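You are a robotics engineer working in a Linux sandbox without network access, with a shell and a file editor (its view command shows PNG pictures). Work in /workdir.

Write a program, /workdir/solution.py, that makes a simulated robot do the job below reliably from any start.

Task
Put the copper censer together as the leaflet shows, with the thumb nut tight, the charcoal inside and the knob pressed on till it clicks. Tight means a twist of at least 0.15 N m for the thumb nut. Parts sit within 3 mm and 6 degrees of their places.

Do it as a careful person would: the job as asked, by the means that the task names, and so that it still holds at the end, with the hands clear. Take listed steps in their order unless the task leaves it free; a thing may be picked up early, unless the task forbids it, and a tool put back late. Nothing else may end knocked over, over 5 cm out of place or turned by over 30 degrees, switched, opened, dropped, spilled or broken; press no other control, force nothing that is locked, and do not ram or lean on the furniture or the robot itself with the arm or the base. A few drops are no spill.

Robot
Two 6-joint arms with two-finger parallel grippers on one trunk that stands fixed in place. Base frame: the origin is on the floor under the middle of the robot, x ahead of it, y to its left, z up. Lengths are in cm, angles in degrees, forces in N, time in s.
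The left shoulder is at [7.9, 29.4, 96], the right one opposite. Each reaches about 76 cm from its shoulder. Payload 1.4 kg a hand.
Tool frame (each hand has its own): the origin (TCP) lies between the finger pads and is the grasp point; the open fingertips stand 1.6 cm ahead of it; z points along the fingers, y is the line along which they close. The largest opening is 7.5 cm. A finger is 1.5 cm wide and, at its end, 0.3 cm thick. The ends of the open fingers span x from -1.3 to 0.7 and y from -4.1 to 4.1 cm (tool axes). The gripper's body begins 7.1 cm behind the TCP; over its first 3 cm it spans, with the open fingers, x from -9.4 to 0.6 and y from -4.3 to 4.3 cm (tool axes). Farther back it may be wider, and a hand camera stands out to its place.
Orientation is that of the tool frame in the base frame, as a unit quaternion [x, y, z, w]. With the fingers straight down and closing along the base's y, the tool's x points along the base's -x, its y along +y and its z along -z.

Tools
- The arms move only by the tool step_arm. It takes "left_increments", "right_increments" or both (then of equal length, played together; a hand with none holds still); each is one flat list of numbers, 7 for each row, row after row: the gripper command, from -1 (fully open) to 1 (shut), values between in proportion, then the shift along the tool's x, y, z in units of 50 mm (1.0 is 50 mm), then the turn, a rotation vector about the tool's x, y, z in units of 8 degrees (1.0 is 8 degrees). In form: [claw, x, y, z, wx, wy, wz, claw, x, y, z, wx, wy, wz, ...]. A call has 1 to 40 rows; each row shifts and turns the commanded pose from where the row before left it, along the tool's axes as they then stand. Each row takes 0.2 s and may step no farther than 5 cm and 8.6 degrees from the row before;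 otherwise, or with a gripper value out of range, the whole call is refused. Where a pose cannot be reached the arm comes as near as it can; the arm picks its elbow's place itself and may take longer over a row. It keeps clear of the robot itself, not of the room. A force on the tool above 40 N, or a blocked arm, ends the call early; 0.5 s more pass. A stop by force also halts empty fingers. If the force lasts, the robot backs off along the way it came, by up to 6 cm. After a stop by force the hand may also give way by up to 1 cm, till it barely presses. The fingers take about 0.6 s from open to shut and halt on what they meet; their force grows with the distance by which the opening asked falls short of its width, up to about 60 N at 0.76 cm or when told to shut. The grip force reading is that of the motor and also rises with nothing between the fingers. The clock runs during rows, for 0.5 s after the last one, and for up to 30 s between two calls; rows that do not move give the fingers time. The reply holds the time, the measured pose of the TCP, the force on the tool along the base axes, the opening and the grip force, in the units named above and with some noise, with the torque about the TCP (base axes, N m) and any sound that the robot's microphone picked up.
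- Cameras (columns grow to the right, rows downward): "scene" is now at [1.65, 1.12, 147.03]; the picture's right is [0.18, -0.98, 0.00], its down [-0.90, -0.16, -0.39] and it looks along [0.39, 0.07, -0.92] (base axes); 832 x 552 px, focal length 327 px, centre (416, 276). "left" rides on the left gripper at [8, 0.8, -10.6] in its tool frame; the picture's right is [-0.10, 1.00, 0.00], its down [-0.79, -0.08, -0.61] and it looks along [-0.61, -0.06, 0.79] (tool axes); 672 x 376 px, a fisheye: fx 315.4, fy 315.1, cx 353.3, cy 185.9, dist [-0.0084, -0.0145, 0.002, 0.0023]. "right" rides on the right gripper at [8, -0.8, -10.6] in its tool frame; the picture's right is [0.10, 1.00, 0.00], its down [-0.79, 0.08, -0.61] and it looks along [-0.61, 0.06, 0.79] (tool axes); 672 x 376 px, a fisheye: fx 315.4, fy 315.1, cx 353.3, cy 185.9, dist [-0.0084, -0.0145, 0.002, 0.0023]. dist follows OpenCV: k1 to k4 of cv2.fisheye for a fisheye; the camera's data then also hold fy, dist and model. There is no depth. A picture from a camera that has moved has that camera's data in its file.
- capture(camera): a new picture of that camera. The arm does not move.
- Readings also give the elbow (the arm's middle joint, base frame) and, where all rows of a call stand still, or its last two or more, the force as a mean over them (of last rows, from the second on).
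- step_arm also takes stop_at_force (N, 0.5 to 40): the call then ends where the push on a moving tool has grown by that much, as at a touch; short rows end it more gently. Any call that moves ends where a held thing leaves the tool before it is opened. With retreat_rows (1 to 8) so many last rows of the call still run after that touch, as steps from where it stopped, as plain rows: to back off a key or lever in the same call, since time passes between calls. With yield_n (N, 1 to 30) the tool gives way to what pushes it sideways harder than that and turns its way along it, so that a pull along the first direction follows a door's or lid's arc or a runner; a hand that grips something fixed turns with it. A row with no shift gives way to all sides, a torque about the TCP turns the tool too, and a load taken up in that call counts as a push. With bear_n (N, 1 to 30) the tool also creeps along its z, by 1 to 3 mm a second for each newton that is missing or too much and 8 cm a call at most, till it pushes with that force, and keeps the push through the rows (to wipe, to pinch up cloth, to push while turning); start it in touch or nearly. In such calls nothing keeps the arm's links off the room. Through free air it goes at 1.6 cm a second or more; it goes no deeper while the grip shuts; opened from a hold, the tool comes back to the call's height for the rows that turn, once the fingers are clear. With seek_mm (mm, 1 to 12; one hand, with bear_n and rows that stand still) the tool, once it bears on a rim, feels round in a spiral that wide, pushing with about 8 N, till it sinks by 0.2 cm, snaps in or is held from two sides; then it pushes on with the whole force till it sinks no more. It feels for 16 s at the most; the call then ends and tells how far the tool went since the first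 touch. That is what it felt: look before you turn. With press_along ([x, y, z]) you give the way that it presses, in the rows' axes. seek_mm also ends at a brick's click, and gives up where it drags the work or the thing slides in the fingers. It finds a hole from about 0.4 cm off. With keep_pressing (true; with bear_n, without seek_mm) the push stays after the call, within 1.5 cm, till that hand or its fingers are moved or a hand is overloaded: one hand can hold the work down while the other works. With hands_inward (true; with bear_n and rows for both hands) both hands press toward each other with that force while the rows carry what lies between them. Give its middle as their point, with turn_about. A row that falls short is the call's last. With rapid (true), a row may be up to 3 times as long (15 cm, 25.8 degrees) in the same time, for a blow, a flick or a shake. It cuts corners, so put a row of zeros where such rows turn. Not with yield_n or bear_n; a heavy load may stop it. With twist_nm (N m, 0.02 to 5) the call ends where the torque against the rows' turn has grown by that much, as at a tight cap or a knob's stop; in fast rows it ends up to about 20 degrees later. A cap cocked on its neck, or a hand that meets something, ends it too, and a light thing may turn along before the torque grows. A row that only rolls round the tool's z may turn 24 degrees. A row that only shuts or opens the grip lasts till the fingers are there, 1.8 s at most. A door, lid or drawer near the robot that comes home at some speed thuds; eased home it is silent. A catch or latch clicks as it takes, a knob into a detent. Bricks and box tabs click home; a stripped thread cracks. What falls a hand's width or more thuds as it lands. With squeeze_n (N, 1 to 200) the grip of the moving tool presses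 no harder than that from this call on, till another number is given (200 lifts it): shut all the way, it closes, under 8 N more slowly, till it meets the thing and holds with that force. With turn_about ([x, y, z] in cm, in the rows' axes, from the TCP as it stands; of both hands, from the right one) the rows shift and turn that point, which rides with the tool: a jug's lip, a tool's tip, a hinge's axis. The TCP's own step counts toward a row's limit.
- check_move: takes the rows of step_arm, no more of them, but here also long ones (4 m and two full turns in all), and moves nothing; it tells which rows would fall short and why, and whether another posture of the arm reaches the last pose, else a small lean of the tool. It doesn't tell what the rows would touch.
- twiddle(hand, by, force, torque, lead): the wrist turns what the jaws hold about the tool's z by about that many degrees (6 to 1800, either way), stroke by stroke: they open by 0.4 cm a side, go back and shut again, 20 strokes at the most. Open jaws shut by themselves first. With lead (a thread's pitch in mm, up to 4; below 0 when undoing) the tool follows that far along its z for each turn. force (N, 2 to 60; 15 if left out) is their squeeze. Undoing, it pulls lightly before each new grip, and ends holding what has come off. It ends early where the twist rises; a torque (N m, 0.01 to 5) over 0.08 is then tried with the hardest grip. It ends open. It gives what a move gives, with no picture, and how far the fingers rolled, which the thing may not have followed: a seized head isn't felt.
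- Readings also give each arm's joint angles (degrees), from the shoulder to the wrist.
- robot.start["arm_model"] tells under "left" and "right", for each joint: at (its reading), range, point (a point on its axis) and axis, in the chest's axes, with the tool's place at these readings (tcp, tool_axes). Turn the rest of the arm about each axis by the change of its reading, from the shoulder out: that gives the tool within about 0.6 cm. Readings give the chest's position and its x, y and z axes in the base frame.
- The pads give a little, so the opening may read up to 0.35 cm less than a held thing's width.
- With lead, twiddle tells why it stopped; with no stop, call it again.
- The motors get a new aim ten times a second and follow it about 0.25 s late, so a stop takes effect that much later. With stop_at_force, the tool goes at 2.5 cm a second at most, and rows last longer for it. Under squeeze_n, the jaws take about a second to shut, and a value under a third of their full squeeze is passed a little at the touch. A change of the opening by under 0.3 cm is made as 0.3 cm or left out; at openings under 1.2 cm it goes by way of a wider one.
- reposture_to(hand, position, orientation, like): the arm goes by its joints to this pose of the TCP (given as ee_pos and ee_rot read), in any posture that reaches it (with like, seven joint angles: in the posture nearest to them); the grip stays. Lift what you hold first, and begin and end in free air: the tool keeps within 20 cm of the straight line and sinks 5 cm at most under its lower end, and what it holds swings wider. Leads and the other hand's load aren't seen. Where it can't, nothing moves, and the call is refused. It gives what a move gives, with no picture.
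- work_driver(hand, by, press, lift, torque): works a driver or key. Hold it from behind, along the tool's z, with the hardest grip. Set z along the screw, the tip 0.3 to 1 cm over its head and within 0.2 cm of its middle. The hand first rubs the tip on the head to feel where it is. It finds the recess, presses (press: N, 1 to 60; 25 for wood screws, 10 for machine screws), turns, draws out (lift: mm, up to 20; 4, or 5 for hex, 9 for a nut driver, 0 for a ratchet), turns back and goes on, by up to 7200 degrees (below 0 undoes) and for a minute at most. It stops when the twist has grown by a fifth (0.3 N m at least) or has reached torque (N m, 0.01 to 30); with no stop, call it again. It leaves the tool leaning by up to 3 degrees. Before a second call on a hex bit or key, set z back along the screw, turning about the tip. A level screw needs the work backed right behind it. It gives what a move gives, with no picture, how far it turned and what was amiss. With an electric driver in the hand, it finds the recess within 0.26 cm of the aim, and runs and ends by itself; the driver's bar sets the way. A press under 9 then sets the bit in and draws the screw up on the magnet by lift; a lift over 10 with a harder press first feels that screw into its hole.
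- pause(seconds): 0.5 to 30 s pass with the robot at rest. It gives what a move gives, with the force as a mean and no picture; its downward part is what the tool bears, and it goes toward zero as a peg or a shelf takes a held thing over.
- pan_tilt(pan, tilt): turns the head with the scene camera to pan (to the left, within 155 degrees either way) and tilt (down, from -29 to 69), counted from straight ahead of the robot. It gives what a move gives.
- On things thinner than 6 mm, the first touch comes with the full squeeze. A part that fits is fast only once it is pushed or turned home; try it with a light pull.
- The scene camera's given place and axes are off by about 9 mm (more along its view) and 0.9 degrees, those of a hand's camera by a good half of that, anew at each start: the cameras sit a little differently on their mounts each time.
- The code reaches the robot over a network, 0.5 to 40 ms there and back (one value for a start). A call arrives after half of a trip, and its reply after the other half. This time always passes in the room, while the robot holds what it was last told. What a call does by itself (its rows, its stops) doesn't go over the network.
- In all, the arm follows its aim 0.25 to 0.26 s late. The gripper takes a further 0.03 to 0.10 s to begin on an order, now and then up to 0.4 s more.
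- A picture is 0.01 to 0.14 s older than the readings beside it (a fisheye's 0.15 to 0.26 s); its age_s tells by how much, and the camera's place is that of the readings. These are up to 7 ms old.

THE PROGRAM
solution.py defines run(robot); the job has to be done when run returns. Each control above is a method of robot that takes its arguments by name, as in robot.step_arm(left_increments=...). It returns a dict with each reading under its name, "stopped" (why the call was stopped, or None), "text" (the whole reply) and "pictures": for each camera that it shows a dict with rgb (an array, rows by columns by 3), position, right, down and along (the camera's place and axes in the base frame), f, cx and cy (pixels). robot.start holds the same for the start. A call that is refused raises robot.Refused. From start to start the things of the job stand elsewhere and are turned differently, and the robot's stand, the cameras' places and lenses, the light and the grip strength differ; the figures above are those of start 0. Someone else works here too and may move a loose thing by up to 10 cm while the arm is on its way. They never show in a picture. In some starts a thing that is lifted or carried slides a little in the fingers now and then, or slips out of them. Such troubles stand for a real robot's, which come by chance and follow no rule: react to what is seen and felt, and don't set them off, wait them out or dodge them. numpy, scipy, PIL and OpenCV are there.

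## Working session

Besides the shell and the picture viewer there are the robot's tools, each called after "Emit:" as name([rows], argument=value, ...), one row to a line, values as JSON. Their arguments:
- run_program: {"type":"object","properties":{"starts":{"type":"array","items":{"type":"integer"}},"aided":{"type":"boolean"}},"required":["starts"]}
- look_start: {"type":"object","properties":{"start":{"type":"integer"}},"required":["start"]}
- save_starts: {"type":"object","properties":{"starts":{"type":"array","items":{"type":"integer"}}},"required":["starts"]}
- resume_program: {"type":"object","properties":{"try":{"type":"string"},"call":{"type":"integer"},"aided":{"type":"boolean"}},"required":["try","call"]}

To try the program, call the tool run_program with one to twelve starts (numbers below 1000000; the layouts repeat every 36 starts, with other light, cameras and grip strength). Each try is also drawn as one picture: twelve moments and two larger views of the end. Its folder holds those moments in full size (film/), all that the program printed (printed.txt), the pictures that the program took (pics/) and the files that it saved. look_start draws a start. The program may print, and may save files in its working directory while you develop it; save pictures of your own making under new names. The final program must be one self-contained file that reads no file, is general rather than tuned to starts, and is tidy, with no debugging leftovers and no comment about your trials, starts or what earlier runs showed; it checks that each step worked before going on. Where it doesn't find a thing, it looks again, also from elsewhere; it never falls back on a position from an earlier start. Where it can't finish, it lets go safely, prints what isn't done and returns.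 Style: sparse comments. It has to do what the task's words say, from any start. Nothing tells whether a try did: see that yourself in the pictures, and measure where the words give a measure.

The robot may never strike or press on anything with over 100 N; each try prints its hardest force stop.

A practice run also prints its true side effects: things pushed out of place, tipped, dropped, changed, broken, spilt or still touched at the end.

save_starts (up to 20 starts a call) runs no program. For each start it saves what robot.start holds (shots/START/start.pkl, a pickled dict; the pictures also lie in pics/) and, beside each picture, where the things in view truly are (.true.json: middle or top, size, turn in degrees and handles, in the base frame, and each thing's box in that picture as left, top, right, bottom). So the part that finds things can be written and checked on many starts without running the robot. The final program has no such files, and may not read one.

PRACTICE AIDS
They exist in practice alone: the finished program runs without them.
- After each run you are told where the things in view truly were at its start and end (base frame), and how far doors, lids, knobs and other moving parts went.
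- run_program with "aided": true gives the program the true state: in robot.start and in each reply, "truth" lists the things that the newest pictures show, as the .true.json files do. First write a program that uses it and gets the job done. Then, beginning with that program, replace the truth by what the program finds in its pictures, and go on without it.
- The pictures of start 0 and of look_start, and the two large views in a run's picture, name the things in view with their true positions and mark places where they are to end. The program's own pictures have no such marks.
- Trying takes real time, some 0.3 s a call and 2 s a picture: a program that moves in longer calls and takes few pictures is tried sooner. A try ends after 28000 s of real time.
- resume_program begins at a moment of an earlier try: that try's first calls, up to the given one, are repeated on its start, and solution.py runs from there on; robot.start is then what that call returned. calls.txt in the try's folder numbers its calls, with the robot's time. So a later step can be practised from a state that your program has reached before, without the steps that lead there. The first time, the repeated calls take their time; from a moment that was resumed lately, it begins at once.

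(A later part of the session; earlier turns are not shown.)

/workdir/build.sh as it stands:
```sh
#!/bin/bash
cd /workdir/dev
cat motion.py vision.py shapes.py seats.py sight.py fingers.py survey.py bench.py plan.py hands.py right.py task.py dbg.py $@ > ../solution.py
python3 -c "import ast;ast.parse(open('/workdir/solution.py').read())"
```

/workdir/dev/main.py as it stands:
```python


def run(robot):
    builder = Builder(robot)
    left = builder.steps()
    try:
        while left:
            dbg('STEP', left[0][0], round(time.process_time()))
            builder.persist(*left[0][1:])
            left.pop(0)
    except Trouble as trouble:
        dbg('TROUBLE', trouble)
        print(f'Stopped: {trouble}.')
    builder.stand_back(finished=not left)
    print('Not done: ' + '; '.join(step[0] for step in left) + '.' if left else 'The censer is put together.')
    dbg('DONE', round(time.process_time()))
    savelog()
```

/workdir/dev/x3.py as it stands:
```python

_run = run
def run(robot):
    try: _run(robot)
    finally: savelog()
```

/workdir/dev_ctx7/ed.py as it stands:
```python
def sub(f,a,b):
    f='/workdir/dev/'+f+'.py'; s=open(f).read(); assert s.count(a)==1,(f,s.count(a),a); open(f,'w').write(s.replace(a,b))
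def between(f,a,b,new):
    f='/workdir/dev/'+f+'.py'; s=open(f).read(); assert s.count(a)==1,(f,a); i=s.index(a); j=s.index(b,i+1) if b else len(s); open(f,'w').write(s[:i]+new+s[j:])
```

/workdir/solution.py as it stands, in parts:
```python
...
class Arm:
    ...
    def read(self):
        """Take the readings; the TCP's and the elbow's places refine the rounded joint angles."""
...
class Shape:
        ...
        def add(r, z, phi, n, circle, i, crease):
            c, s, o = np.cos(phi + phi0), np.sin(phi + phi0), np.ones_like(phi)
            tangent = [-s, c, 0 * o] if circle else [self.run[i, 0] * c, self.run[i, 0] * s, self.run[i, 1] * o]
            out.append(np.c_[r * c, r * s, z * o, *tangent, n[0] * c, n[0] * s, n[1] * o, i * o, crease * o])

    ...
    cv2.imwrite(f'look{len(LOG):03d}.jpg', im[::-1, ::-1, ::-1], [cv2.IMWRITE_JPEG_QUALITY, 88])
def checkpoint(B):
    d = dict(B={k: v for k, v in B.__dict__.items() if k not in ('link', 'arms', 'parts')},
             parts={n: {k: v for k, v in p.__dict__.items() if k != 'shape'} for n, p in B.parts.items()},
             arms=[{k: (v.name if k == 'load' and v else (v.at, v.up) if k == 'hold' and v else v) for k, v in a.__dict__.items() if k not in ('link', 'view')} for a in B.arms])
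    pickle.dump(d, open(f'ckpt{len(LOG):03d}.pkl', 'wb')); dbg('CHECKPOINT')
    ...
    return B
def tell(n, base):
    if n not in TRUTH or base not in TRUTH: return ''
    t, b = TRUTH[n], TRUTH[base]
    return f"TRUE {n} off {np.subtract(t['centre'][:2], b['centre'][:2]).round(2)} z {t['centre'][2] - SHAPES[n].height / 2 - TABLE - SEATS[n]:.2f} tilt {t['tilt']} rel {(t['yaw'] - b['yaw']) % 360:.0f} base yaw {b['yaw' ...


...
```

Emit:
run_program(starts=[159,165,211,168,240,241,242,243,244,245,246,247], aided=true)

```text
start 159: the program crashed; ended at 194 s after 109 calls; force stops 0; side effects: none; picture: runs/035_start159/film.png
truly, at the start (base frame, cm): onyx censer foot middle [50.3, 1.1, 78.7], turned -95.0 degrees; turned stem middle [56.2, 32.4, 76.0], turned 10.0 degrees; brass ash dish middle [35.2, 15.0, 74.6], turned 116.0 degrees; copper bowl middle [47.8, 23.2, 76.5], turned -175.0 degrees; iron fire pan middle [39.8, -27.8, 75.6], turned -38.0 degrees; charcoal disc middle [49.4, -14.7, 74.6], turned -8.0 degrees; pierced lid middle [64.2, -30.5, 77.2], turned -69.0 degrees; thumb nut middle [55.5, 12.9, 74.7], turned 93.0 degrees; wooden knob middle [39.5, 23.3, 75.2], turned 100.0 degrees
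truly, at the end (base frame, cm): onyx censer foot middle [39.9, 2.7, 78.7], turned -102.0 degrees; turned stem middle [39.9, 2.7, 78.4], turned -27.0 degrees; brass ash dish middle [35.2, 15.0, 74.6], turned 116.0 degrees; copper bowl middle [47.8, 23.2, 76.5], turned -175.0 degrees; iron fire pan middle [39.8, -27.8, 75.6], turned -38.0 degrees; charcoal disc middle [49.4, -14.7, 74.6], turned -8.0 degrees; pierced lid middle [64.2, -30.5, 77.2], turned -69.0 degrees; thumb nut middle [55.5, 12.9, 74.7], turned 93.0 degrees; wooden knob middle [39.5, 23.3, 75.2], turned 100.0 degrees; leaflet middle [73.2, 11.5, 87.3], turned -93.0 degrees
Traceback (most recent call last):
  File "solution.py", line 2109, in run
    try: _run(robot)
         ~~~~^^^^^^^
  File "solution.py", line 2097, in run
    builder.persist(*left[0][1:])
    ~~~~~~~~~~~~~~~^^^^^^^^^^^^^^
  File "solution.py", line 1990, in persist
    return step(*arguments)
  File "solution.py", line 1814, in fit
    checkpoint(self)
    ~~~~~~~~~~^^^^^^
  File "solution.py", line 2072, in checkpoint
    pickle.dump(d, open(f'ckpt{len(LOG):03d}.pkl', 'wb')); dbg('CHECKPOINT')
    ~~~~~~~~~~~^^^^^^^^^^^^^^^^^^^^^^^^^^^^^^^^^^^^^^^^^^
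_pickle.PicklingError: Can't pickle <class '<run_path>.Route'>: import of module '<run_path>' failed

start 165: the program crashed; ended at 169 s after 100 calls; force stops 0; side effects: none; picture: runs/035_start165/film.png
truly, at the start (base frame, cm): onyx censer foot middle [48.0, -12.1, 78.7], turned -137.0 degrees; turned stem middle [42.6, 15.9, 76.0], turned 96.0 degrees; brass ash dish middle [37.9, 4.5, 74.6], turned 64.0 degrees; copper bowl middle [51.5, 4.1, 76.5], turned -97.0 degrees; iron fire pan middle [39.3, -29.8, 75.6], turned -168.0 degrees; charcoal disc middle [47.6, -44.5, 74.6], turned -174.0 degrees; pierced lid middle [56.4, -28.1, 77.2], turned -89.0 degrees; thumb nut middle [48.0, -26.7, 74.7], turned 25.0 degrees; wooden knob middle [58.4, 14.4, 75.2], turned 101.0 degrees
truly, at the end (base frame, cm): onyx censer foot middle [39.8, -7.3, 78.7], turned -126.0 degrees; turned stem middle [39.8, -7.3, 78.4], turned 69.0 degrees; brass ash dish middle [37.9, 4.5, 74.6], turned 64.0 degrees; copper bowl middle [51.5, 4.1, 76.5], turned -97.0 degrees; iron fire pan middle [39.3, -29.8, 75.6], turned -168.0 degrees; charcoal disc middle [47.6, -44.5, 74.6], turned -174.0 degrees; pierced lid middle [56.4, -28.1, 77.2], turned -89.0 degrees; thumb nut middle [48.0, -26.7, 74.7], turned 25.0 degrees; wooden knob middle [58.4, 14.4, 75.2], turned 101.0 degrees; leaflet middle [74.0, -12.1, 87.3], turned -89.0 degrees
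Traceback (most recent call last):
  File "solution.py", line 2109, in run
    try: _run(robot)
         ~~~~^^^^^^^
  File "solution.py", line 2097, in run
    builder.persist(*left[0][1:])
    ~~~~~~~~~~~~~~~^^^^^^^^^^^^^^
  File "solution.py", line 1990, in persist
    return step(*arguments)
  File "solution.py", line 1814, in fit
    checkpoint(self)
    ~~~~~~~~~~^^^^^^
  File "solution.py", line 2072, in checkpoint
    pickle.dump(d, open(f'ckpt{len(LOG):03d}.pkl', 'wb')); dbg('CHECKPOINT')
    ~~~~~~~~~~~^^^^^^^^^^^^^^^^^^^^^^^^^^^^^^^^^^^^^^^^^^
_pickle.PicklingError: Can't pickle <class '<run_path>.Route'>: import of module '<run_path>' failed

start 211: the program crashed; ended at 195 s after 113 calls; force stops 0; side effects: none; picture: runs/035_start211/film.png
truly, at the start (base frame, cm): onyx censer foot middle [50.6, 2.7, 78.7], turned -86.0 degrees; turned stem middle [54.1, 31.7, 76.0], turned 73.0 degrees; brass ash dish middle [48.8, 24.4, 74.6], turned 32.0 degrees; copper bowl middle [63.3, 17.4, 76.5], turned 111.0 degrees; iron fire pan middle [46.0, -18.1, 75.6], turned 52.0 degrees; charcoal disc middle [54.9, -18.8, 74.6], turned -138.0 degrees; pierced lid middle [66.6, -9.3, 77.2], turned -88.0 degrees; thumb nut middle [48.5, -6.8, 74.7], turned -98.0 degrees; wooden knob middle [65.5, 5.8, 75.2], turned 5.0 degrees
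truly, at the end (base frame, cm): onyx censer foot middle [51.8, 14.6, 78.7], turned -73.0 degrees; turned stem middle [51.8, 14.6, 78.4], turned 53.0 degrees; brass ash dish middle [48.8, 24.4, 74.6], turned 32.0 degrees; copper bowl middle [63.3, 17.4, 76.5], turned 111.0 degrees; iron fire pan middle [46.0, -18.1, 75.6], turned 52.0 degrees; charcoal disc middle [54.9, -18.8, 74.6], turned -138.0 degrees; pierced lid middle [66.6, -9.3, 77.2], turned -88.0 degrees; thumb nut middle [48.5, -6.8, 74.7], turned -98.0 degrees; wooden knob middle [51.4, 1.5, 75.2], turned -30.0 degrees; leaflet middle [84.4, -1.2, 87.3], turned -89.0 degrees
Traceback (most recent call last):
  File "solution.py", line 2109, in run
    try: _run(robot)
         ~~~~^^^^^^^
  File "solution.py", line 2097, in run
    builder.persist(*left[0][1:])
    ~~~~~~~~~~~~~~~^^^^^^^^^^^^^^
  File "solution.py", line 1990, in persist
    return step(*arguments)
  File "solution.py", line 1814, in fit
    checkpoint(self)
    ~~~~~~~~~~^^^^^^
  File "solution.py", line 2072, in checkpoint
    pickle.dump(d, open(f'ckpt{len(LOG):03d}.pkl', 'wb')); dbg('CHECKPOINT')
    ~~~~~~~~~~~^^^^^^^^^^^^^^^^^^^^^^^^^^^^^^^^^^^^^^^^^^
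_pickle.PicklingError: Can't pickle <class '<run_path>.Route'>: import of module '<run_path>' failed

start 168: the program crashed; ended at 161 s after 89 calls; force stops 0; side effects: none; picture: runs/035_start168/film.png
truly, at the start (base frame, cm): onyx censer foot middle [46.5, 0.6, 78.7], turned 80.0 degrees; turned stem middle [53.3, -13.6, 76.0], turned 19.0 degrees; brass ash dish middle [50.9, 25.3, 74.6], turned 166.0 degrees; copper bowl middle [57.0, 13.8, 76.5], turned -87.0 degrees; iron fire pan middle [44.1, -25.4, 75.6], turned -71.0 degrees; charcoal disc middle [67.7, -34.3, 74.6], turned 24.0 degrees; pierced lid middle [59.4, -23.0, 77.2], turned -88.0 degrees; thumb nut middle [60.3, 0.3, 74.7], turned 141.0 degrees; wooden knob middle [43.9, 19.4, 75.2], turned -133.0 degrees
truly, at the end (base frame, cm): onyx censer foot middle [44.4, 2.2, 78.7], turned 80.0 degrees; turned stem middle [44.4, 2.2, 78.4], turned 39.0 degrees; brass ash dish middle [50.9, 25.3, 74.6], turned 166.0 degrees; copper bowl middle [57.0, 13.8, 76.5], turned -87.0 degrees; iron fire pan middle [44.1, -25.4, 75.6], turned -71.0 degrees; pierced lid middle [59.4, -23.0, 77.2], turned -88.0 degrees; thumb nut middle [60.3, 0.3, 74.7], turned 141.0 degrees; wooden knob middle [43.9, 19.4, 75.2], turned -133.0 degrees; leaflet middle [77.7, 3.1, 87.3], turned -89.0 degrees
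Traceback (most recent call last):
  File "solution.py", line 2109, in run
    try: _run(robot)
         ~~~~^^^^^^^
  File "solution.py", line 2097, in run
    builder.persist(*left[0][1:])
    ~~~~~~~~~~~~~~~^^^^^^^^^^^^^^
  File "solution.py", line 1990, in persist
    return step(*arguments)
  File "solution.py", line 1814, in fit
    checkpoint(self)
    ~~~~~~~~~~^^^^^^
  File "solution.py", line 2072, in checkpoint
    pickle.dump(d, open(f'ckpt{len(LOG):03d}.pkl', 'wb')); dbg('CHECKPOINT')
    ~~~~~~~~~~~^^^^^^^^^^^^^^^^^^^^^^^^^^^^^^^^^^^^^^^^^^
_pickle.PicklingError: Can't pickle <class '<run_path>.Route'>: import of module '<run_path>' failed

start 240: the program crashed; ended at 153 s after 78 calls; force stops 0; side effects: none; picture: runs/035_start240/film.png
truly, at the start (base frame, cm): onyx censer foot middle [46.5, 0.6, 78.7], turned 80.0 degrees; turned stem middle [53.3, -13.6, 76.0], turned 19.0 degrees; brass ash dish middle [50.9, 25.3, 74.6], turned 166.0 degrees; copper bowl middle [57.0, 13.8, 76.5], turned -87.0 degrees; iron fire pan middle [44.1, -25.4, 75.6], turned -71.0 degrees; charcoal disc middle [67.7, -34.3, 74.6], turned 24.0 degrees; pierced lid middle [59.4, -23.0, 77.2], turned -88.0 degrees; thumb nut middle [60.3, 0.3, 74.7], turned 141.0 degrees; wooden knob middle [43.9, 19.4, 75.2], turned -133.0 degrees
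truly, at the end (base frame, cm): onyx censer foot middle [44.2, 5.1, 78.7], turned 83.0 degrees; turned stem middle [44.2, 5.1, 78.4], turned 42.0 degrees; brass ash dish middle [50.9, 25.3, 74.6], turned 166.0 degrees; copper bowl middle [57.0, 13.8, 76.5], turned -87.0 degrees; iron fire pan middle [44.1, -25.4, 75.6], turned -71.0 degrees; pierced lid middle [59.4, -23.0, 77.2], turned -88.0 degrees; thumb nut middle [60.3, 0.3, 74.7], turned 141.0 degrees; wooden knob middle [43.9, 19.4, 75.2], turned -133.0 degrees; leaflet middle [77.7, 3.1, 87.3], turned -89.0 degrees
Traceback (most recent call last):
  File "solution.py", line 2109, in run
    try: _run(robot)
         ~~~~^^^^^^^
  File "solution.py", line 2097, in run
    builder.persist(*left[0][1:])
    ~~~~~~~~~~~~~~~^^^^^^^^^^^^^^
  File "solution.py", line 1990, in persist
    return step(*arguments)
  File "solution.py", line 1814, in fit
    checkpoint(self)
    ~~~~~~~~~~^^^^^^
  File "solution.py", line 2072, in checkpoint
    pickle.dump(d, open(f'ckpt{len(LOG):03d}.pkl', 'wb')); dbg('CHECKPOINT')
    ~~~~~~~~~~~^^^^^^^^^^^^^^^^^^^^^^^^^^^^^^^^^^^^^^^^^^
_pickle.PicklingError: Can't pickle <class '<run_path>.Route'>: import of module '<run_path>' failed

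start 241: the program crashed; ended at 149 s after 75 calls; force stops 0; side effects: none; picture: runs/035_start241/film.png
truly, at the start (base frame, cm): onyx censer foot middle [46.6, 6.5, 78.7], turned -90.0 degrees; turned stem middle [29.2, 28.7, 76.0], turned -21.0 degrees; brass ash dish middle [29.0, 14.0, 74.6], turned 51.0 degrees; copper bowl middle [47.4, 32.5, 76.5], turned 93.0 degrees; iron fire pan middle [32.6, -15.4, 75.6], turned -129.0 degrees; charcoal disc middle [47.2, -10.6, 74.6], turned 15.0 degrees; pierced lid middle [44.5, 19.5, 77.2], turned -97.0 degrees; thumb nut middle [37.5, 9.3, 74.7], turned 0.0 degrees; wooden knob middle [31.7, 22.5, 75.2], turned 130.0 degrees; leaflet middle [63.4, 3.0, 87.3], turned -90.0 degrees
truly, at the end (base frame, cm): onyx censer foot middle [30.1, -0.5, 78.7], turned -112.0 degrees; turned stem middle [30.1, -0.5, 78.4], turned -30.0 degrees; brass ash dish middle [29.0, 14.0, 74.6], turned 51.0 degrees; iron fire pan middle [32.6, -15.4, 75.6], turned -129.0 degrees; charcoal disc middle [47.2, -10.6, 74.6], turned 15.0 degrees; pierced lid middle [44.5, 19.5, 77.2], turned -97.0 degrees; thumb nut middle [37.5, 9.3, 74.7], turned 0.0 degrees; wooden knob middle [31.7, 22.5, 75.2], turned 130.0 degrees; leaflet middle [63.4, 3.0, 87.3], turned -90.0 degrees
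Traceback (most recent call last):
  File "solution.py", line 2109, in run
    try: _run(robot)
         ~~~~^^^^^^^
  File "solution.py", line 2097, in run
    builder.persist(*left[0][1:])
    ~~~~~~~~~~~~~~~^^^^^^^^^^^^^^
  File "solution.py", line 1990, in persist
    return step(*arguments)
  File "solution.py", line 1814, in fit
    checkpoint(self)
    ~~~~~~~~~~^^^^^^
  File "solution.py", line 2072, in checkpoint
    pickle.dump(d, open(f'ckpt{len(LOG):03d}.pkl', 'wb')); dbg('CHECKPOINT')
    ~~~~~~~~~~~^^^^^^^^^^^^^^^^^^^^^^^^^^^^^^^^^^^^^^^^^^
_pickle.PicklingError: Can't pickle <class '<run_path>.Route'>: import of module '<run_path>' failed

start 242: the program crashed; ended at 186 s after 113 calls; force stops 0; side effects: none; picture: runs/035_start242/film.png
truly, at the start (base frame, cm): onyx censer foot middle [49.7, -4.4, 78.7], turned -4.0 degrees; turned stem middle [41.3, -15.5, 76.0], turned 49.0 degrees; brass ash dish middle [45.6, 17.8, 74.6], turned 20.0 degrees; copper bowl middle [59.2, 10.2, 76.5], turned -77.0 degrees; iron fire pan middle [50.1, -27.0, 75.6], turned -142.0 degrees; charcoal disc middle [40.6, -24.1, 74.6], turned -65.0 degrees; pierced lid middle [61.2, -26.9, 77.2], turned -94.0 degrees; thumb nut middle [62.8, -13.5, 74.7], turned -72.0 degrees; wooden knob middle [39.9, 0.9, 75.2], turned 81.0 degrees
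truly, at the end (base frame, cm): onyx censer foot middle [44.5, -2.5, 78.7], turned 1.0 degrees; turned stem middle [44.5, -2.5, 78.4], turned 62.0 degrees; brass ash dish middle [45.6, 17.8, 74.6], turned 20.0 degrees; copper bowl middle [59.2, 10.2, 76.5], turned -77.0 degrees; iron fire pan middle [50.1, -27.0, 75.6], turned -142.0 degrees; charcoal disc middle [40.6, -24.1, 74.6], turned -65.0 degrees; pierced lid middle [61.2, -26.9, 77.2], turned -94.0 degrees; thumb nut middle [62.8, -13.5, 74.7], turned -72.0 degrees; wooden knob middle [53.3, -16.8, 75.2], turned 55.0 degrees; leaflet middle [78.1, -6.7, 87.3], turned -91.0 degrees
Traceback (most recent call last):
  File "solution.py", line 2109, in run
    try: _run(robot)
         ~~~~^^^^^^^
  File "solution.py", line 2097, in run
    builder.persist(*left[0][1:])
    ~~~~~~~~~~~~~~~^^^^^^^^^^^^^^
  File "solution.py", line 1990, in persist
    return step(*arguments)
  File "solution.py", line 1814, in fit
    checkpoint(self)
    ~~~~~~~~~~^^^^^^
  File "solution.py", line 2072, in checkpoint
    pickle.dump(d, open(f'ckpt{len(LOG):03d}.pkl', 'wb')); dbg('CHECKPOINT')
    ~~~~~~~~~~~^^^^^^^^^^^^^^^^^^^^^^^^^^^^^^^^^^^^^^^^^^
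_pickle.PicklingError: Can't pickle <class '<run_path>.Route'>: import of module '<run_path>' failed

start 243: the program crashed; ended at 153 s after 85 calls; force stops 0; side effects: none; picture: runs/035_start243/film.png
truly, at the start (base frame, cm): onyx censer foot middle [54.0, 9.5, 78.7], turned 67.0 degrees; turned stem middle [57.4, 27.8, 76.0], turned -129.0 degrees; brass ash dish middle [54.4, 45.9, 74.6], turned -10.0 degrees; copper bowl middle [35.4, 26.9, 76.5], turned 50.0 degrees; iron fire pan middle [37.3, 3.6, 75.6], turned 130.0 degrees; charcoal disc middle [45.4, -4.4, 74.6], turned 66.0 degrees; pierced lid middle [55.9, -5.2, 77.2], turned 99.0 degrees; thumb nut middle [35.8, 11.7, 74.7], turned 34.0 degrees; wooden knob middle [48.6, 22.9, 75.2], turned 96.0 degrees; leaflet middle [73.3, 21.1, 87.3], turned -90.0 degrees
truly, at the end (base frame, cm): onyx censer foot middle [44.9, 35.5, 78.7], turned 98.0 degrees; turned stem middle [45.0, 35.5, 78.4], turned -121.0 degrees; brass ash dish middle [54.4, 45.9, 74.6], turned -10.0 degrees; copper bowl middle [35.4, 26.9, 76.5], turned 50.0 degrees; iron fire pan middle [37.3, 3.6, 75.6], turned 130.0 degrees; charcoal disc middle [45.4, -4.4, 74.6], turned 66.0 degrees; pierced lid middle [55.9, -5.2, 77.2], turned 99.0 degrees; thumb nut middle [35.8, 11.7, 74.7], turned 34.0 degrees; wooden knob middle [48.6, 22.9, 75.2], turned 96.0 degrees; leaflet middle [73.3, 21.1, 87.3], turned -90.0 degrees
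Traceback (most recent call last):
  File "solution.py", line 2109, in run
    try: _run(robot)
         ~~~~^^^^^^^
  File "solution.py", line 2097, in run
    builder.persist(*left[0][1:])
    ~~~~~~~~~~~~~~~^^^^^^^^^^^^^^
  File "solution.py", line 1990, in persist
    return step(*arguments)
  File "solution.py", line 1814, in fit
    checkpoint(self)
    ~~~~~~~~~~^^^^^^
  File "solution.py", line 2072, in checkpoint
    pickle.dump(d, open(f'ckpt{len(LOG):03d}.pkl', 'wb')); dbg('CHECKPOINT')
    ~~~~~~~~~~~^^^^^^^^^^^^^^^^^^^^^^^^^^^^^^^^^^^^^^^^^^
_pickle.PicklingError: Can't pickle <class '<run_path>.Route'>: import of module '<run_path>' failed

start 244: the program crashed; ended at 202 s after 106 calls; force stops 0; side effects: none; picture: runs/035_start244/film.png
truly, at the start (base frame, cm): onyx censer foot middle [45.5, 3.0, 78.7], turned -117.0 degrees; turned stem middle [48.8, 30.7, 76.0], turned -23.0 degrees; brass ash dish middle [47.4, 22.5, 74.6], turned -171.0 degrees; copper bowl middle [58.8, 23.8, 76.5], turned -112.0 degrees; iron fire pan middle [62.2, 1.8, 75.6], turned 126.0 degrees; charcoal disc middle [54.8, -9.6, 74.6], turned 105.0 degrees; pierced lid middle [48.1, -20.8, 77.2], turned -179.0 degrees; thumb nut middle [48.1, 16.2, 74.7], turned -87.0 degrees; wooden knob middle [61.8, 8.7, 75.2], turned -139.0 degrees
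truly, at the end (base frame, cm): onyx censer foot middle [44.6, 3.5, 78.7], turned -118.0 degrees; turned stem middle [44.5, 3.5, 78.4], turned -2.0 degrees; brass ash dish middle [47.4, 22.5, 74.6], turned -171.0 degrees; copper bowl middle [58.8, 23.8, 76.5], turned -112.0 degrees; iron fire pan middle [62.2, 1.8, 75.6], turned 126.0 degrees; charcoal disc middle [54.8, -9.6, 74.6], turned 105.0 degrees; pierced lid middle [48.1, -20.8, 77.2], turned -179.0 degrees; thumb nut middle [48.1, 16.2, 74.7], turned -87.0 degrees; wooden knob middle [61.8, 8.7, 75.2], turned -139.0 degrees; leaflet middle [79.1, 6.3, 87.3], turned -91.0 degrees
Traceback (most recent call last):
  File "solution.py", line 2109, in run
    try: _run(robot)
         ~~~~^^^^^^^
  File "solution.py", line 2097, in run
    builder.persist(*left[0][1:])
    ~~~~~~~~~~~~~~~^^^^^^^^^^^^^^
  File "solution.py", line 1990, in persist
    return step(*arguments)
  File "solution.py", line 1814, in fit
    checkpoint(self)
    ~~~~~~~~~~^^^^^^
  File "solution.py", line 2072, in checkpoint
    pickle.dump(d, open(f'ckpt{len(LOG):03d}.pkl', 'wb')); dbg('CHECKPOINT')
    ~~~~~~~~~~~^^^^^^^^^^^^^^^^^^^^^^^^^^^^^^^^^^^^^^^^^^
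_pickle.PicklingError: Can't pickle <class '<run_path>.Route'>: import of module '<run_path>' failed

start 245: the program crashed; ended at 163 s after 78 calls; force stops 0; side effects: none; picture: runs/035_start245/film.png
truly, at the start (base frame, cm): onyx censer foot middle [46.9, -4.2, 78.7], turned -161.0 degrees; turned stem middle [69.4, 20.5, 76.0], turned -108.0 degrees; brass ash dish middle [41.6, 23.7, 74.6], turned -125.0 degrees; copper bowl middle [56.5, 16.2, 76.5], turned 11.0 degrees; iron fire pan middle [59.0, -10.5, 75.6], turned -15.0 degrees; charcoal disc middle [51.5, -15.6, 74.6], turned -42.0 degrees; pierced lid middle [51.2, -26.2, 77.2], turned -175.0 degrees; thumb nut middle [40.0, -26.5, 74.7], turned 46.0 degrees; wooden knob middle [41.0, 11.0, 75.2], turned -64.0 degrees
truly, at the end (base frame, cm): onyx censer foot middle [46.9, -4.2, 78.7], turned -161.0 degrees; turned stem middle [46.9, -4.2, 78.4], turned -125.0 degrees; brass ash dish middle [41.6, 23.7, 74.6], turned -125.0 degrees; copper bowl middle [56.5, 16.2, 76.5], turned 11.0 degrees; iron fire pan middle [59.0, -10.5, 75.6], turned -15.0 degrees; charcoal disc middle [51.5, -15.6, 74.6], turned -42.0 degrees; pierced lid middle [51.2, -26.2, 77.2], turned -175.0 degrees; thumb nut middle [40.0, -26.5, 74.7], turned 46.0 degrees; wooden knob middle [41.0, 11.0, 75.2], turned -64.0 degrees; leaflet middle [79.2, -4.0, 87.3], turned -90.0 degrees
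Traceback (most recent call last):
  File "solution.py", line 2109, in run
    try: _run(robot)
         ~~~~^^^^^^^
  File "solution.py", line 2097, in run
    builder.persist(*left[0][1:])
    ~~~~~~~~~~~~~~~^^^^^^^^^^^^^^
  File "solution.py", line 1990, in persist
    return step(*arguments)
  File "solution.py", line 1814, in fit
    checkpoint(self)
    ~~~~~~~~~~^^^^^^
  File "solution.py", line 2072, in checkpoint
    pickle.dump(d, open(f'ckpt{len(LOG):03d}.pkl', 'wb')); dbg('CHECKPOINT')
    ~~~~~~~~~~~^^^^^^^^^^^^^^^^^^^^^^^^^^^^^^^^^^^^^^^^^^
_pickle.PicklingError: Can't pickle <class '<run_path>.Route'>: import of module '<run_path>' failed

start 246: the program crashed; ended at 221 s after 115 calls; force stops 0; side effects: none; picture: runs/035_start246/film.png
truly, at the start (base frame, cm): onyx censer foot middle [56.1, -13.2, 78.7], turned 95.0 degrees; turned stem middle [39.7, 0.9, 76.0], turned 135.0 degrees; brass ash dish middle [36.8, 15.8, 74.6], turned -95.0 degrees; copper bowl middle [55.3, 4.8, 76.5], turned 97.0 degrees; iron fire pan middle [36.2, -34.5, 75.6], turned -29.0 degrees; charcoal disc middle [42.6, -16.0, 74.6], turned 89.0 degrees; pierced lid middle [55.5, -28.4, 77.2], turned 67.0 degrees; thumb nut middle [32.9, -5.9, 74.7], turned -180.0 degrees; wooden knob middle [46.3, -2.1, 75.2], turned -139.0 degrees
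truly, at the end (base frame, cm): onyx censer foot middle [38.7, 13.0, 78.7], turned 129.0 degrees; turned stem middle [38.7, 13.0, 78.4], turned 148.0 degrees; brass ash dish middle [41.1, -8.1, 74.6], turned -118.0 degrees; copper bowl middle [55.3, 4.8, 76.5], turned 97.0 degrees; iron fire pan middle [36.2, -34.5, 75.6], turned -29.0 degrees; charcoal disc middle [42.6, -16.0, 74.6], turned 89.0 degrees; pierced lid middle [55.5, -28.4, 77.2], turned 67.0 degrees; thumb nut middle [32.9, -5.9, 74.7], turned -180.0 degrees; wooden knob middle [46.3, -2.1, 75.2], turned -139.0 degrees; leaflet middle [73.3, -12.8, 87.3], turned -90.0 degrees
Traceback (most recent call last):
  File "solution.py", line 2109, in run
    try: _run(robot)
         ~~~~^^^^^^^
  File "solution.py", line 2097, in run
    builder.persist(*left[0][1:])
    ~~~~~~~~~~~~~~~^^^^^^^^^^^^^^
  File "solution.py", line 1990, in persist
    return step(*arguments)
  File "solution.py", line 1814, in fit
    checkpoint(self)
    ~~~~~~~~~~^^^^^^
  File "solution.py", line 2072, in checkpoint
    pickle.dump(d, open(f'ckpt{len(LOG):03d}.pkl', 'wb')); dbg('CHECKPOINT')
    ~~~~~~~~~~~^^^^^^^^^^^^^^^^^^^^^^^^^^^^^^^^^^^^^^^^^^
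_pickle.PicklingError: Can't pickle <class '<run_path>.Route'>: import of module '<run_path>' failed

start 247: the program crashed; ended at 193 s after 107 calls; force stops 0; side effects: none; picture: runs/035_start247/film.png
truly, at the start (base frame, cm): onyx censer foot middle [50.6, 2.8, 78.7], turned -86.0 degrees; turned stem middle [54.1, 31.7, 76.0], turned 73.0 degrees; brass ash dish middle [48.8, 24.5, 74.6], turned 32.0 degrees; copper bowl middle [63.3, 17.4, 76.5], turned 111.0 degrees; iron fire pan middle [46.0, -18.1, 75.6], turned 52.0 degrees; charcoal disc middle [54.9, -18.8, 74.6], turned -138.0 degrees; pierced lid middle [66.6, -9.2, 77.2], turned -88.0 degrees; thumb nut middle [48.5, -6.8, 74.7], turned -98.0 degrees; wooden knob middle [65.5, 5.8, 75.2], turned 5.0 degrees
truly, at the end (base frame, cm): onyx censer foot middle [49.8, 15.1, 78.7], turned -73.0 degrees; turned stem middle [49.8, 15.2, 78.4], turned 53.0 degrees; brass ash dish middle [46.8, 2.3, 74.6], turned 65.0 degrees; copper bowl middle [63.3, 17.4, 76.5], turned 111.0 degrees; iron fire pan middle [46.0, -18.1, 75.6], turned 52.0 degrees; charcoal disc middle [54.9, -18.8, 74.6], turned -138.0 degrees; pierced lid middle [66.6, -9.2, 77.2], turned -88.0 degrees; thumb nut middle [48.5, -6.8, 74.7], turned -98.0 degrees; wooden knob middle [65.5, 5.8, 75.2], turned 5.0 degrees; leaflet middle [84.4, -1.1, 87.3], turned -89.0 degrees
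Traceback (most recent call last):
  File "solution.py", line 2109, in run
    try: _run(robot)
         ~~~~^^^^^^^
  File "solution.py", line 2097, in run
    builder.persist(*left[0][1:])
    ~~~~~~~~~~~~~~~^^^^^^^^^^^^^^
  File "solution.py", line 1990, in persist
    return step(*arguments)
  File "solution.py", line 1814, in fit
    checkpoint(self)
    ~~~~~~~~~~^^^^^^
  File "solution.py", line 2072, in checkpoint
    pickle.dump(d, open(f'ckpt{len(LOG):03d}.pkl', 'wb')); dbg('CHECKPOINT')
    ~~~~~~~~~~~^^^^^^^^^^^^^^^^^^^^^^^^^^^^^^^^^^^^^^^^^^
_pickle.PicklingError: Can't pickle <class '<run_path>.Route'>: import of module '<run_path>' failed
```

```bash
cd /workdir; cat > /tmp/e.py <<'E'
exec(open('/workdir/dev/ed.py').read())
between('dbg','def checkpoint(B):','def tell','')
import re
s=open('/workdir/dev/task.py').read(); s=re.sub(r' *checkpoint\(self\)\n','',s); open('/workdir/dev/task.py','w').write(s)
E
python3 /tmp/e.py; ./build.sh main.py x3.py; grep -c checkpoint solution.py; ./ov2.sh 035 | grep -v '^steps' | head -40
cat > dev/lint.py <<'E'
import ast, builtins, sys
src=open('/workdir/solution.py').read(); t=ast.parse(src)
defs=set(dir(builtins)); attrs=set(); used=set(); names=set()
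for n in ast.walk(t):
    if isinstance(n,(ast.FunctionDef,ast.ClassDef)): defs.add(n.name); attrs.add(n.name)
    elif isinstance(n,ast.Name): (defs if not isinstance(n.ctx,ast.Load) else names).add(n.id)
    elif isinstance(n,ast.arg): defs.add(n.arg)
    elif isinstance(n,ast.alias): defs.add((n.asname or n.name).split('.')[0])
    elif isinstance(n,ast.ExceptHandler) and n.name: defs.add(n.name)
    elif isinstance(n,ast.Attribute): (attrs if isinstance(n.ctx,ast.Store) else used).add(n.attr)
print('undefined names', names-defs)
print('self attrs undefined', {n.attr for n in ast.walk(t) if isinstance(n,ast.Attribute) and isinstance(n.value,ast.Name) and n.value.id in('self','arm','part')}-attrs)
print('unused', attrs-used-names-{'__init__','run'})
for f in ast.walk(t):
    if isinstance(f,ast.FunctionDef):
        st={n.id for n in ast.walk(f) if isinstance(n,ast.Name) and isinstance(n.ctx,ast.Store)}|{a.arg for a in f.args.args}
        ld={n.id for n in ast.walk(f) if isinstance(n,ast.Name) and isinstance(n.ctx,ast.Load)}
        if st-ld-{'_','self'}: print(f.name,'unused locals',st-ld-{'_','self'})
top={n.id for s in t.body if isinstance(s,ast.Assign) for n in ast.walk(s) if isinstance(n,ast.Name) and isinstance(n.ctx,ast.Store)}
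print('unused consts', top-names)
E
python3 dev/lint.py
```

```text
0
== runs/035_start159
== runs/035_start165
== runs/035_start168
== runs/035_start211
== runs/035_start240
== runs/035_start241
== runs/035_start242
== runs/035_start243
== runs/035_start244
53 RETRY the stem is not where it was
== runs/035_start245
== runs/035_start246
== runs/035_start247
undefined names set()
self attrs undefined set()
unused set()
caught unused locals {'base', 'z'}
unused consts set()
```

Emit:
run_program(starts=[159,165,211,168,240,241,242,243,244,245,246,247], aided=true)

```text
start 159: the program ran to its end; ended at 1132 s after 608 calls; force stops 0; side effects: none; picture: runs/036_start159/film.png
truly, at the start (base frame, cm): onyx censer foot middle [50.3, 1.1, 78.7], turned -95.0 degrees; turned stem middle [56.2, 32.4, 76.0], turned 10.0 degrees; brass ash dish middle [35.2, 15.0, 74.6], turned 116.0 degrees; copper bowl middle [47.8, 23.2, 76.5], turned -175.0 degrees; iron fire pan middle [39.8, -27.8, 75.6], turned -38.0 degrees; charcoal disc middle [49.4, -14.7, 74.6], turned -8.0 degrees; pierced lid middle [64.2, -30.5, 77.2], turned -69.0 degrees; thumb nut middle [55.5, 12.9, 74.7], turned 93.0 degrees; wooden knob middle [39.5, 23.3, 75.2], turned 100.0 degrees
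truly, at the end (base frame, cm): onyx censer foot middle [40.8, 3.0, 78.7], turned 35.0 degrees; copper bowl middle [40.8, 2.9, 83.2], turned -46.0 degrees; iron fire pan middle [40.8, 2.9, 84.1], turned 11.0 degrees; charcoal disc middle [40.8, 2.8, 85.8], turned 16.0 degrees; pierced lid middle [40.8, 2.9, 88.3], turned -23.0 degrees; wooden knob middle [40.8, 2.9, 91.9], turned 73.0 degrees
The censer is put together.

start 165: the program ran to its end; ended at 243 s after 109 calls; force stops 0; side effects: none; picture: runs/036_start165/film.png
truly, at the start (base frame, cm): onyx censer foot middle [48.0, -12.1, 78.7], turned -137.0 degrees; turned stem middle [42.6, 15.9, 76.0], turned 96.0 degrees; brass ash dish middle [37.9, 4.5, 74.6], turned 64.0 degrees; copper bowl middle [51.5, 4.1, 76.5], turned -97.0 degrees; iron fire pan middle [39.3, -29.8, 75.6], turned -168.0 degrees; charcoal disc middle [47.6, -44.5, 74.6], turned -174.0 degrees; pierced lid middle [56.4, -28.1, 77.2], turned -89.0 degrees; thumb nut middle [48.0, -26.7, 74.7], turned 25.0 degrees; wooden knob middle [58.4, 14.4, 75.2], turned 101.0 degrees
truly, at the end (base frame, cm): onyx censer foot middle [48.1, -12.4, 78.7], turned -137.0 degrees; turned stem middle [42.6, 15.9, 76.0], turned 96.0 degrees; brass ash dish middle [37.9, 4.5, 74.6], turned 64.0 degrees; copper bowl middle [51.5, 4.1, 76.5], turned -97.0 degrees; iron fire pan middle [39.3, -29.8, 75.6], turned -168.0 degrees; charcoal disc middle [47.6, -44.5, 74.6], turned -174.0 degrees; pierced lid middle [56.4, -28.1, 77.2], turned -89.0 degrees; thumb nut middle [48.0, -26.7, 74.7], turned 25.0 degrees; wooden knob middle [58.4, 14.4, 75.2], turned 101.0 degrees
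Stopped: the foot is not where it was.
Not done: stand the foot within reach; put the stem on the rod; put the ash dish on the rod; put the bowl on the rod; start the thumb nut; tighten the thumb nut; stand the fire pan in the bowl; lay the charcoal on the pan; put the lid on; press the knob on.

start 211: the program ran to its end; ended at 1232 s after 704 calls; force stops 0; side effects: none; picture: runs/036_start211/film.png
truly, at the start (base frame, cm): onyx censer foot middle [50.6, 2.7, 78.7], turned -86.0 degrees; turned stem middle [54.1, 31.7, 76.0], turned 73.0 degrees; brass ash dish middle [48.8, 24.4, 74.6], turned 32.0 degrees; copper bowl middle [63.3, 17.4, 76.5], turned 111.0 degrees; iron fire pan middle [46.0, -18.1, 75.6], turned 52.0 degrees; charcoal disc middle [54.9, -18.8, 74.6], turned -138.0 degrees; pierced lid middle [66.6, -9.3, 77.2], turned -88.0 degrees; thumb nut middle [48.5, -6.8, 74.7], turned -98.0 degrees; wooden knob middle [65.5, 5.8, 75.2], turned 5.0 degrees
truly, at the end (base frame, cm): onyx censer foot middle [49.2, 17.9, 78.7], turned 58.0 degrees; turned stem middle [49.2, 17.9, 78.4], turned -177.0 degrees; copper bowl middle [49.2, 17.9, 83.2], turned -130.0 degrees; iron fire pan middle [49.2, 18.0, 84.1], turned 99.0 degrees; charcoal disc middle [49.2, 17.9, 85.8], turned -80.0 degrees; pierced lid middle [49.2, 17.9, 88.3], turned -43.0 degrees; wooden knob middle [49.2, 17.9, 91.9], turned -1.0 degrees
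The censer is put together.

start 168: the program ran to its end; ended at 1038 s after 560 calls; force stops 0; side effects: none; picture: runs/036_start168/film.png
truly, at the start (base frame, cm): onyx censer foot middle [46.5, 0.6, 78.7], turned 80.0 degrees; turned stem middle [53.3, -13.6, 76.0], turned 19.0 degrees; brass ash dish middle [50.9, 25.3, 74.6], turned 166.0 degrees; copper bowl middle [57.0, 13.8, 76.5], turned -87.0 degrees; iron fire pan middle [44.1, -25.4, 75.6], turned -71.0 degrees; charcoal disc middle [67.7, -34.3, 74.6], turned 24.0 degrees; pierced lid middle [59.4, -23.0, 77.2], turned -88.0 degrees; thumb nut middle [60.3, 0.3, 74.7], turned 141.0 degrees; wooden knob middle [43.9, 19.4, 75.2], turned -133.0 degrees
truly, at the end (base frame, cm): onyx censer foot middle [45.2, 3.2, 78.7], turned -150.0 degrees; turned stem middle [45.3, 3.2, 78.4], turned 167.0 degrees; copper bowl middle [45.2, 3.2, 83.2], turned 24.0 degrees; iron fire pan middle [45.1, 3.1, 84.1], turned -37.0 degrees; charcoal disc middle [45.1, 3.2, 85.8], turned 73.0 degrees; pierced lid middle [45.3, 3.2, 88.3], turned -57.0 degrees; wooden knob middle [45.3, 3.2, 91.9], turned -151.0 degrees
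The censer is put together.

start 240: the program ran to its end; ended at 1288 s after 705 calls; force stops 0; side effects: none; picture: runs/036_start240/film.png
truly, at the start (base frame, cm): onyx censer foot middle [46.5, 0.6, 78.7], turned 80.0 degrees; turned stem middle [53.3, -13.6, 76.0], turned 19.0 degrees; brass ash dish middle [50.9, 25.3, 74.6], turned 166.0 degrees; copper bowl middle [57.0, 13.8, 76.5], turned -87.0 degrees; iron fire pan middle [44.1, -25.4, 75.6], turned -71.0 degrees; charcoal disc middle [67.7, -34.3, 74.6], turned 24.0 degrees; pierced lid middle [59.4, -23.0, 77.2], turned -88.0 degrees; thumb nut middle [60.3, 0.3, 74.7], turned 141.0 degrees; wooden knob middle [43.9, 19.4, 75.2], turned -133.0 degrees
truly, at the end (base frame, cm): onyx censer foot middle [46.4, 3.1, 78.7], turned -165.0 degrees; turned stem middle [46.4, 3.1, 78.4], turned 152.0 degrees; copper bowl middle [46.4, 3.1, 83.2], turned 1.0 degrees; iron fire pan middle [46.5, 3.2, 84.1], turned -26.0 degrees; charcoal disc middle [46.5, 3.1, 85.8], turned 45.0 degrees; pierced lid middle [46.5, 3.1, 88.3], turned -49.0 degrees; wooden knob middle [46.5, 3.1, 91.9], turned -149.0 degrees
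The censer is put together.

start 241: the program ran to its end; ended at 888 s after 456 calls; force stops 0; side effects: none; picture: runs/036_start241/film.png
truly, at the start (base frame, cm): onyx censer foot middle [46.6, 6.5, 78.7], turned -90.0 degrees; turned stem middle [29.2, 28.7, 76.0], turned -21.0 degrees; brass ash dish middle [29.0, 14.0, 74.6], turned 51.0 degrees; copper bowl middle [47.4, 32.5, 76.5], turned 93.0 degrees; iron fire pan middle [32.6, -15.4, 75.6], turned -129.0 degrees; charcoal disc middle [47.2, -10.6, 74.6], turned 15.0 degrees; pierced lid middle [44.5, 19.5, 77.2], turned -97.0 degrees; thumb nut middle [37.5, 9.3, 74.7], turned 0.0 degrees; wooden knob middle [31.7, 22.5, 75.2], turned 130.0 degrees; leaflet middle [63.4, 3.0, 87.3], turned -90.0 degrees
truly, at the end (base frame, cm): onyx censer foot middle [30.0, 0.5, 78.7], turned 33.0 degrees; copper bowl middle [30.1, 0.5, 83.2], turned -178.0 degrees; iron fire pan middle [30.0, 0.5, 84.1], turned -104.0 degrees; charcoal disc middle [29.9, 0.4, 85.8], turned 40.0 degrees; pierced lid middle [30.1, 0.5, 88.3], turned -132.0 degrees; wooden knob middle [30.1, 0.5, 91.9], turned 94.0 degrees
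The censer is put together.

start 242: the program ran to its end; ended at 933 s after 522 calls; force stops 0; side effects: none; picture: runs/036_start242/film.png
truly, at the start (base frame, cm): onyx censer foot middle [49.7, -4.4, 78.7], turned -4.0 degrees; turned stem middle [41.3, -15.5, 76.0], turned 49.0 degrees; brass ash dish middle [45.6, 17.8, 74.6], turned 20.0 degrees; copper bowl middle [59.2, 10.2, 76.5], turned -77.0 degrees; iron fire pan middle [50.1, -27.0, 75.6], turned -142.0 degrees; charcoal disc middle [40.6, -24.1, 74.6], turned -65.0 degrees; pierced lid middle [61.2, -26.9, 77.2], turned -94.0 degrees; thumb nut middle [62.8, -13.5, 74.7], turned -72.0 degrees; wooden knob middle [39.9, 0.9, 75.2], turned 81.0 degrees
truly, at the end (base frame, cm): onyx censer foot middle [44.5, -10.6, 78.7], turned 113.0 degrees; turned stem middle [44.4, -10.6, 78.4], turned 170.0 degrees; brass ash dish middle [44.5, -10.6, 81.0], turned 111.0 degrees; copper bowl middle [44.4, -10.6, 83.2], turned 13.0 degrees; pierced lid middle [44.4, -10.5, 88.3], turned -71.0 degrees; thumb nut middle [44.5, -10.6, 83.2], turned 19.0 degrees; wooden knob middle [44.4, -10.5, 91.9], turned 66.0 degrees
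The censer is put together.

start 243: the program ran to its end; ended at 900 s after 488 calls; force stops 0; side effects: none; picture: runs/036_start243/film.png
truly, at the start (base frame, cm): onyx censer foot middle [54.0, 9.5, 78.7], turned 67.0 degrees; turned stem middle [57.4, 27.8, 76.0], turned -129.0 degrees; brass ash dish middle [54.4, 45.9, 74.6], turned -10.0 degrees; copper bowl middle [35.4, 26.9, 76.5], turned 50.0 degrees; iron fire pan middle [37.3, 3.6, 75.6], turned 130.0 degrees; charcoal disc middle [45.4, -4.4, 74.6], turned 66.0 degrees; pierced lid middle [55.9, -5.2, 77.2], turned 99.0 degrees; thumb nut middle [35.8, 11.7, 74.7], turned 34.0 degrees; wooden knob middle [48.6, 22.9, 75.2], turned 96.0 degrees; leaflet middle [73.3, 21.1, 87.3], turned -90.0 degrees
truly, at the end (base frame, cm): onyx censer foot middle [45.0, 36.3, 78.7], turned -131.0 degrees; turned stem middle [45.0, 36.3, 78.4], turned 14.0 degrees; brass ash dish middle [45.0, 36.3, 81.0], turned 113.0 degrees; copper bowl middle [45.0, 36.3, 83.2], turned -163.0 degrees; iron fire pan middle [44.9, 36.3, 84.1], turned 178.0 degrees; charcoal disc middle [44.9, 36.3, 85.8], turned 90.0 degrees; pierced lid middle [45.1, 36.4, 88.3], turned 151.0 degrees; wooden knob middle [45.1, 36.4, 91.9], turned 114.0 degrees
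The censer is put together.

start 244: the program ran to its end; ended at 993 s after 538 calls; force stops 0; side effects: none; picture: runs/036_start244/film.png
truly, at the start (base frame, cm): onyx censer foot middle [45.5, 3.0, 78.7], turned -117.0 degrees; turned stem middle [48.8, 30.7, 76.0], turned -23.0 degrees; brass ash dish middle [47.4, 22.5, 74.6], turned -171.0 degrees; copper bowl middle [58.8, 23.8, 76.5], turned -112.0 degrees; iron fire pan middle [62.2, 1.8, 75.6], turned 126.0 degrees; charcoal disc middle [54.8, -9.6, 74.6], turned 105.0 degrees; pierced lid middle [48.1, -20.8, 77.2], turned -179.0 degrees; thumb nut middle [48.1, 16.2, 74.7], turned -87.0 degrees; wooden knob middle [61.8, 8.7, 75.2], turned -139.0 degrees
truly, at the end (base frame, cm): onyx censer foot middle [44.8, 5.0, 78.7], turned 16.0 degrees; turned stem middle [44.8, 5.0, 78.4], turned 76.0 degrees; copper bowl middle [44.8, 5.0, 83.2], turned -7.0 degrees; charcoal disc middle [44.7, 5.0, 85.8], turned 142.0 degrees; pierced lid middle [44.7, 5.1, 88.3], turned -150.0 degrees; wooden knob middle [44.7, 5.1, 91.9], turned -150.0 degrees
The censer is put together.

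start 245: the program ran to its end; ended at 1187 s after 517 calls; force stops 0; side effects: censer nut on the floor; picture: runs/036_start245/film.png
truly, at the start (base frame, cm): onyx censer foot middle [46.9, -4.2, 78.7], turned -161.0 degrees; turned stem middle [69.4, 20.5, 76.0], turned -108.0 degrees; brass ash dish middle [41.6, 23.7, 74.6], turned -125.0 degrees; copper bowl middle [56.5, 16.2, 76.5], turned 11.0 degrees; iron fire pan middle [59.0, -10.5, 75.6], turned -15.0 degrees; charcoal disc middle [51.5, -15.6, 74.6], turned -42.0 degrees; pierced lid middle [51.2, -26.2, 77.2], turned -175.0 degrees; thumb nut middle [40.0, -26.5, 74.7], turned 46.0 degrees; wooden knob middle [41.0, 11.0, 75.2], turned -64.0 degrees
truly, at the end (base frame, cm): onyx censer foot middle [44.2, -3.2, 78.7], turned -158.0 degrees; turned stem middle [44.2, -3.2, 78.4], turned -126.0 degrees; copper bowl middle [44.1, -3.1, 83.2], turned -16.0 degrees; iron fire pan middle [59.0, -10.5, 75.6], turned -15.0 degrees; charcoal disc middle [51.5, -15.6, 74.6], turned -42.0 degrees; pierced lid middle [51.2, -26.2, 77.2], turned -175.0 degrees; thumb nut middle [79.7, -32.0, 1.4], turned -45.0 degrees; wooden knob middle [41.0, 11.0, 75.2], turned -64.0 degrees
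Stopped: cannot find the thumb nut.
Not done: start the thumb nut; tighten the thumb nut; stand the fire pan in the bowl; lay the charcoal on the pan; put the lid on; press the knob on.

start 246: the program ran to its end; ended at 1082 s after 563 calls; force stops 0; side effects: none; picture: runs/036_start246/film.png
truly, at the start (base frame, cm): onyx censer foot middle [56.1, -13.2, 78.7], turned 95.0 degrees; turned stem middle [39.7, 0.9, 76.0], turned 135.0 degrees; brass ash dish middle [36.8, 15.8, 74.6], turned -95.0 degrees; copper bowl middle [55.3, 4.8, 76.5], turned 97.0 degrees; iron fire pan middle [36.2, -34.5, 75.6], turned -29.0 degrees; charcoal disc middle [42.6, -16.0, 74.6], turned 89.0 degrees; pierced lid middle [55.5, -28.4, 77.2], turned 67.0 degrees; thumb nut middle [32.9, -5.9, 74.7], turned -180.0 degrees; wooden knob middle [46.3, -2.1, 75.2], turned -139.0 degrees
truly, at the end (base frame, cm): onyx censer foot middle [40.0, 11.6, 78.7], turned -28.0 degrees; turned stem middle [40.0, 11.7, 78.4], turned -10.0 degrees; copper bowl middle [39.9, 11.7, 83.2], turned -64.0 degrees; iron fire pan middle [39.9, 11.5, 84.1], turned 31.0 degrees; charcoal disc middle [39.8, 11.4, 85.8], turned 118.0 degrees; pierced lid middle [40.0, 11.8, 88.3], turned 115.0 degrees; wooden knob middle [40.0, 11.8, 91.9], turned -140.0 degrees
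The censer is put together.

start 247: the program ran to its end; ended at 1215 s after 691 calls; force stops 0; side effects: none; picture: runs/036_start247/film.png
truly, at the start (base frame, cm): onyx censer foot middle [50.6, 2.8, 78.7], turned -86.0 degrees; turned stem middle [54.1, 31.7, 76.0], turned 73.0 degrees; brass ash dish middle [48.8, 24.5, 74.6], turned 32.0 degrees; copper bowl middle [63.3, 17.4, 76.5], turned 111.0 degrees; iron fire pan middle [46.0, -18.1, 75.6], turned 52.0 degrees; charcoal disc middle [54.9, -18.8, 74.6], turned -138.0 degrees; pierced lid middle [66.6, -9.2, 77.2], turned -88.0 degrees; thumb nut middle [48.5, -6.8, 74.7], turned -98.0 degrees; wooden knob middle [65.5, 5.8, 75.2], turned 5.0 degrees
truly, at the end (base frame, cm): onyx censer foot middle [51.1, 22.5, 78.7], turned 90.0 degrees; turned stem middle [51.0, 22.6, 78.4], turned -144.0 degrees; brass ash dish middle [51.0, 22.5, 81.0], turned -178.0 degrees; copper bowl middle [51.0, 22.6, 83.2], turned -93.0 degrees; iron fire pan middle [51.0, 22.4, 84.1], turned 100.0 degrees; charcoal disc middle [51.0, 22.4, 85.8], turned -86.0 degrees; pierced lid middle [51.0, 22.6, 88.3], turned -48.0 degrees; wooden knob middle [51.0, 22.6, 91.9], turned 16.0 degrees
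The censer is put together.
```

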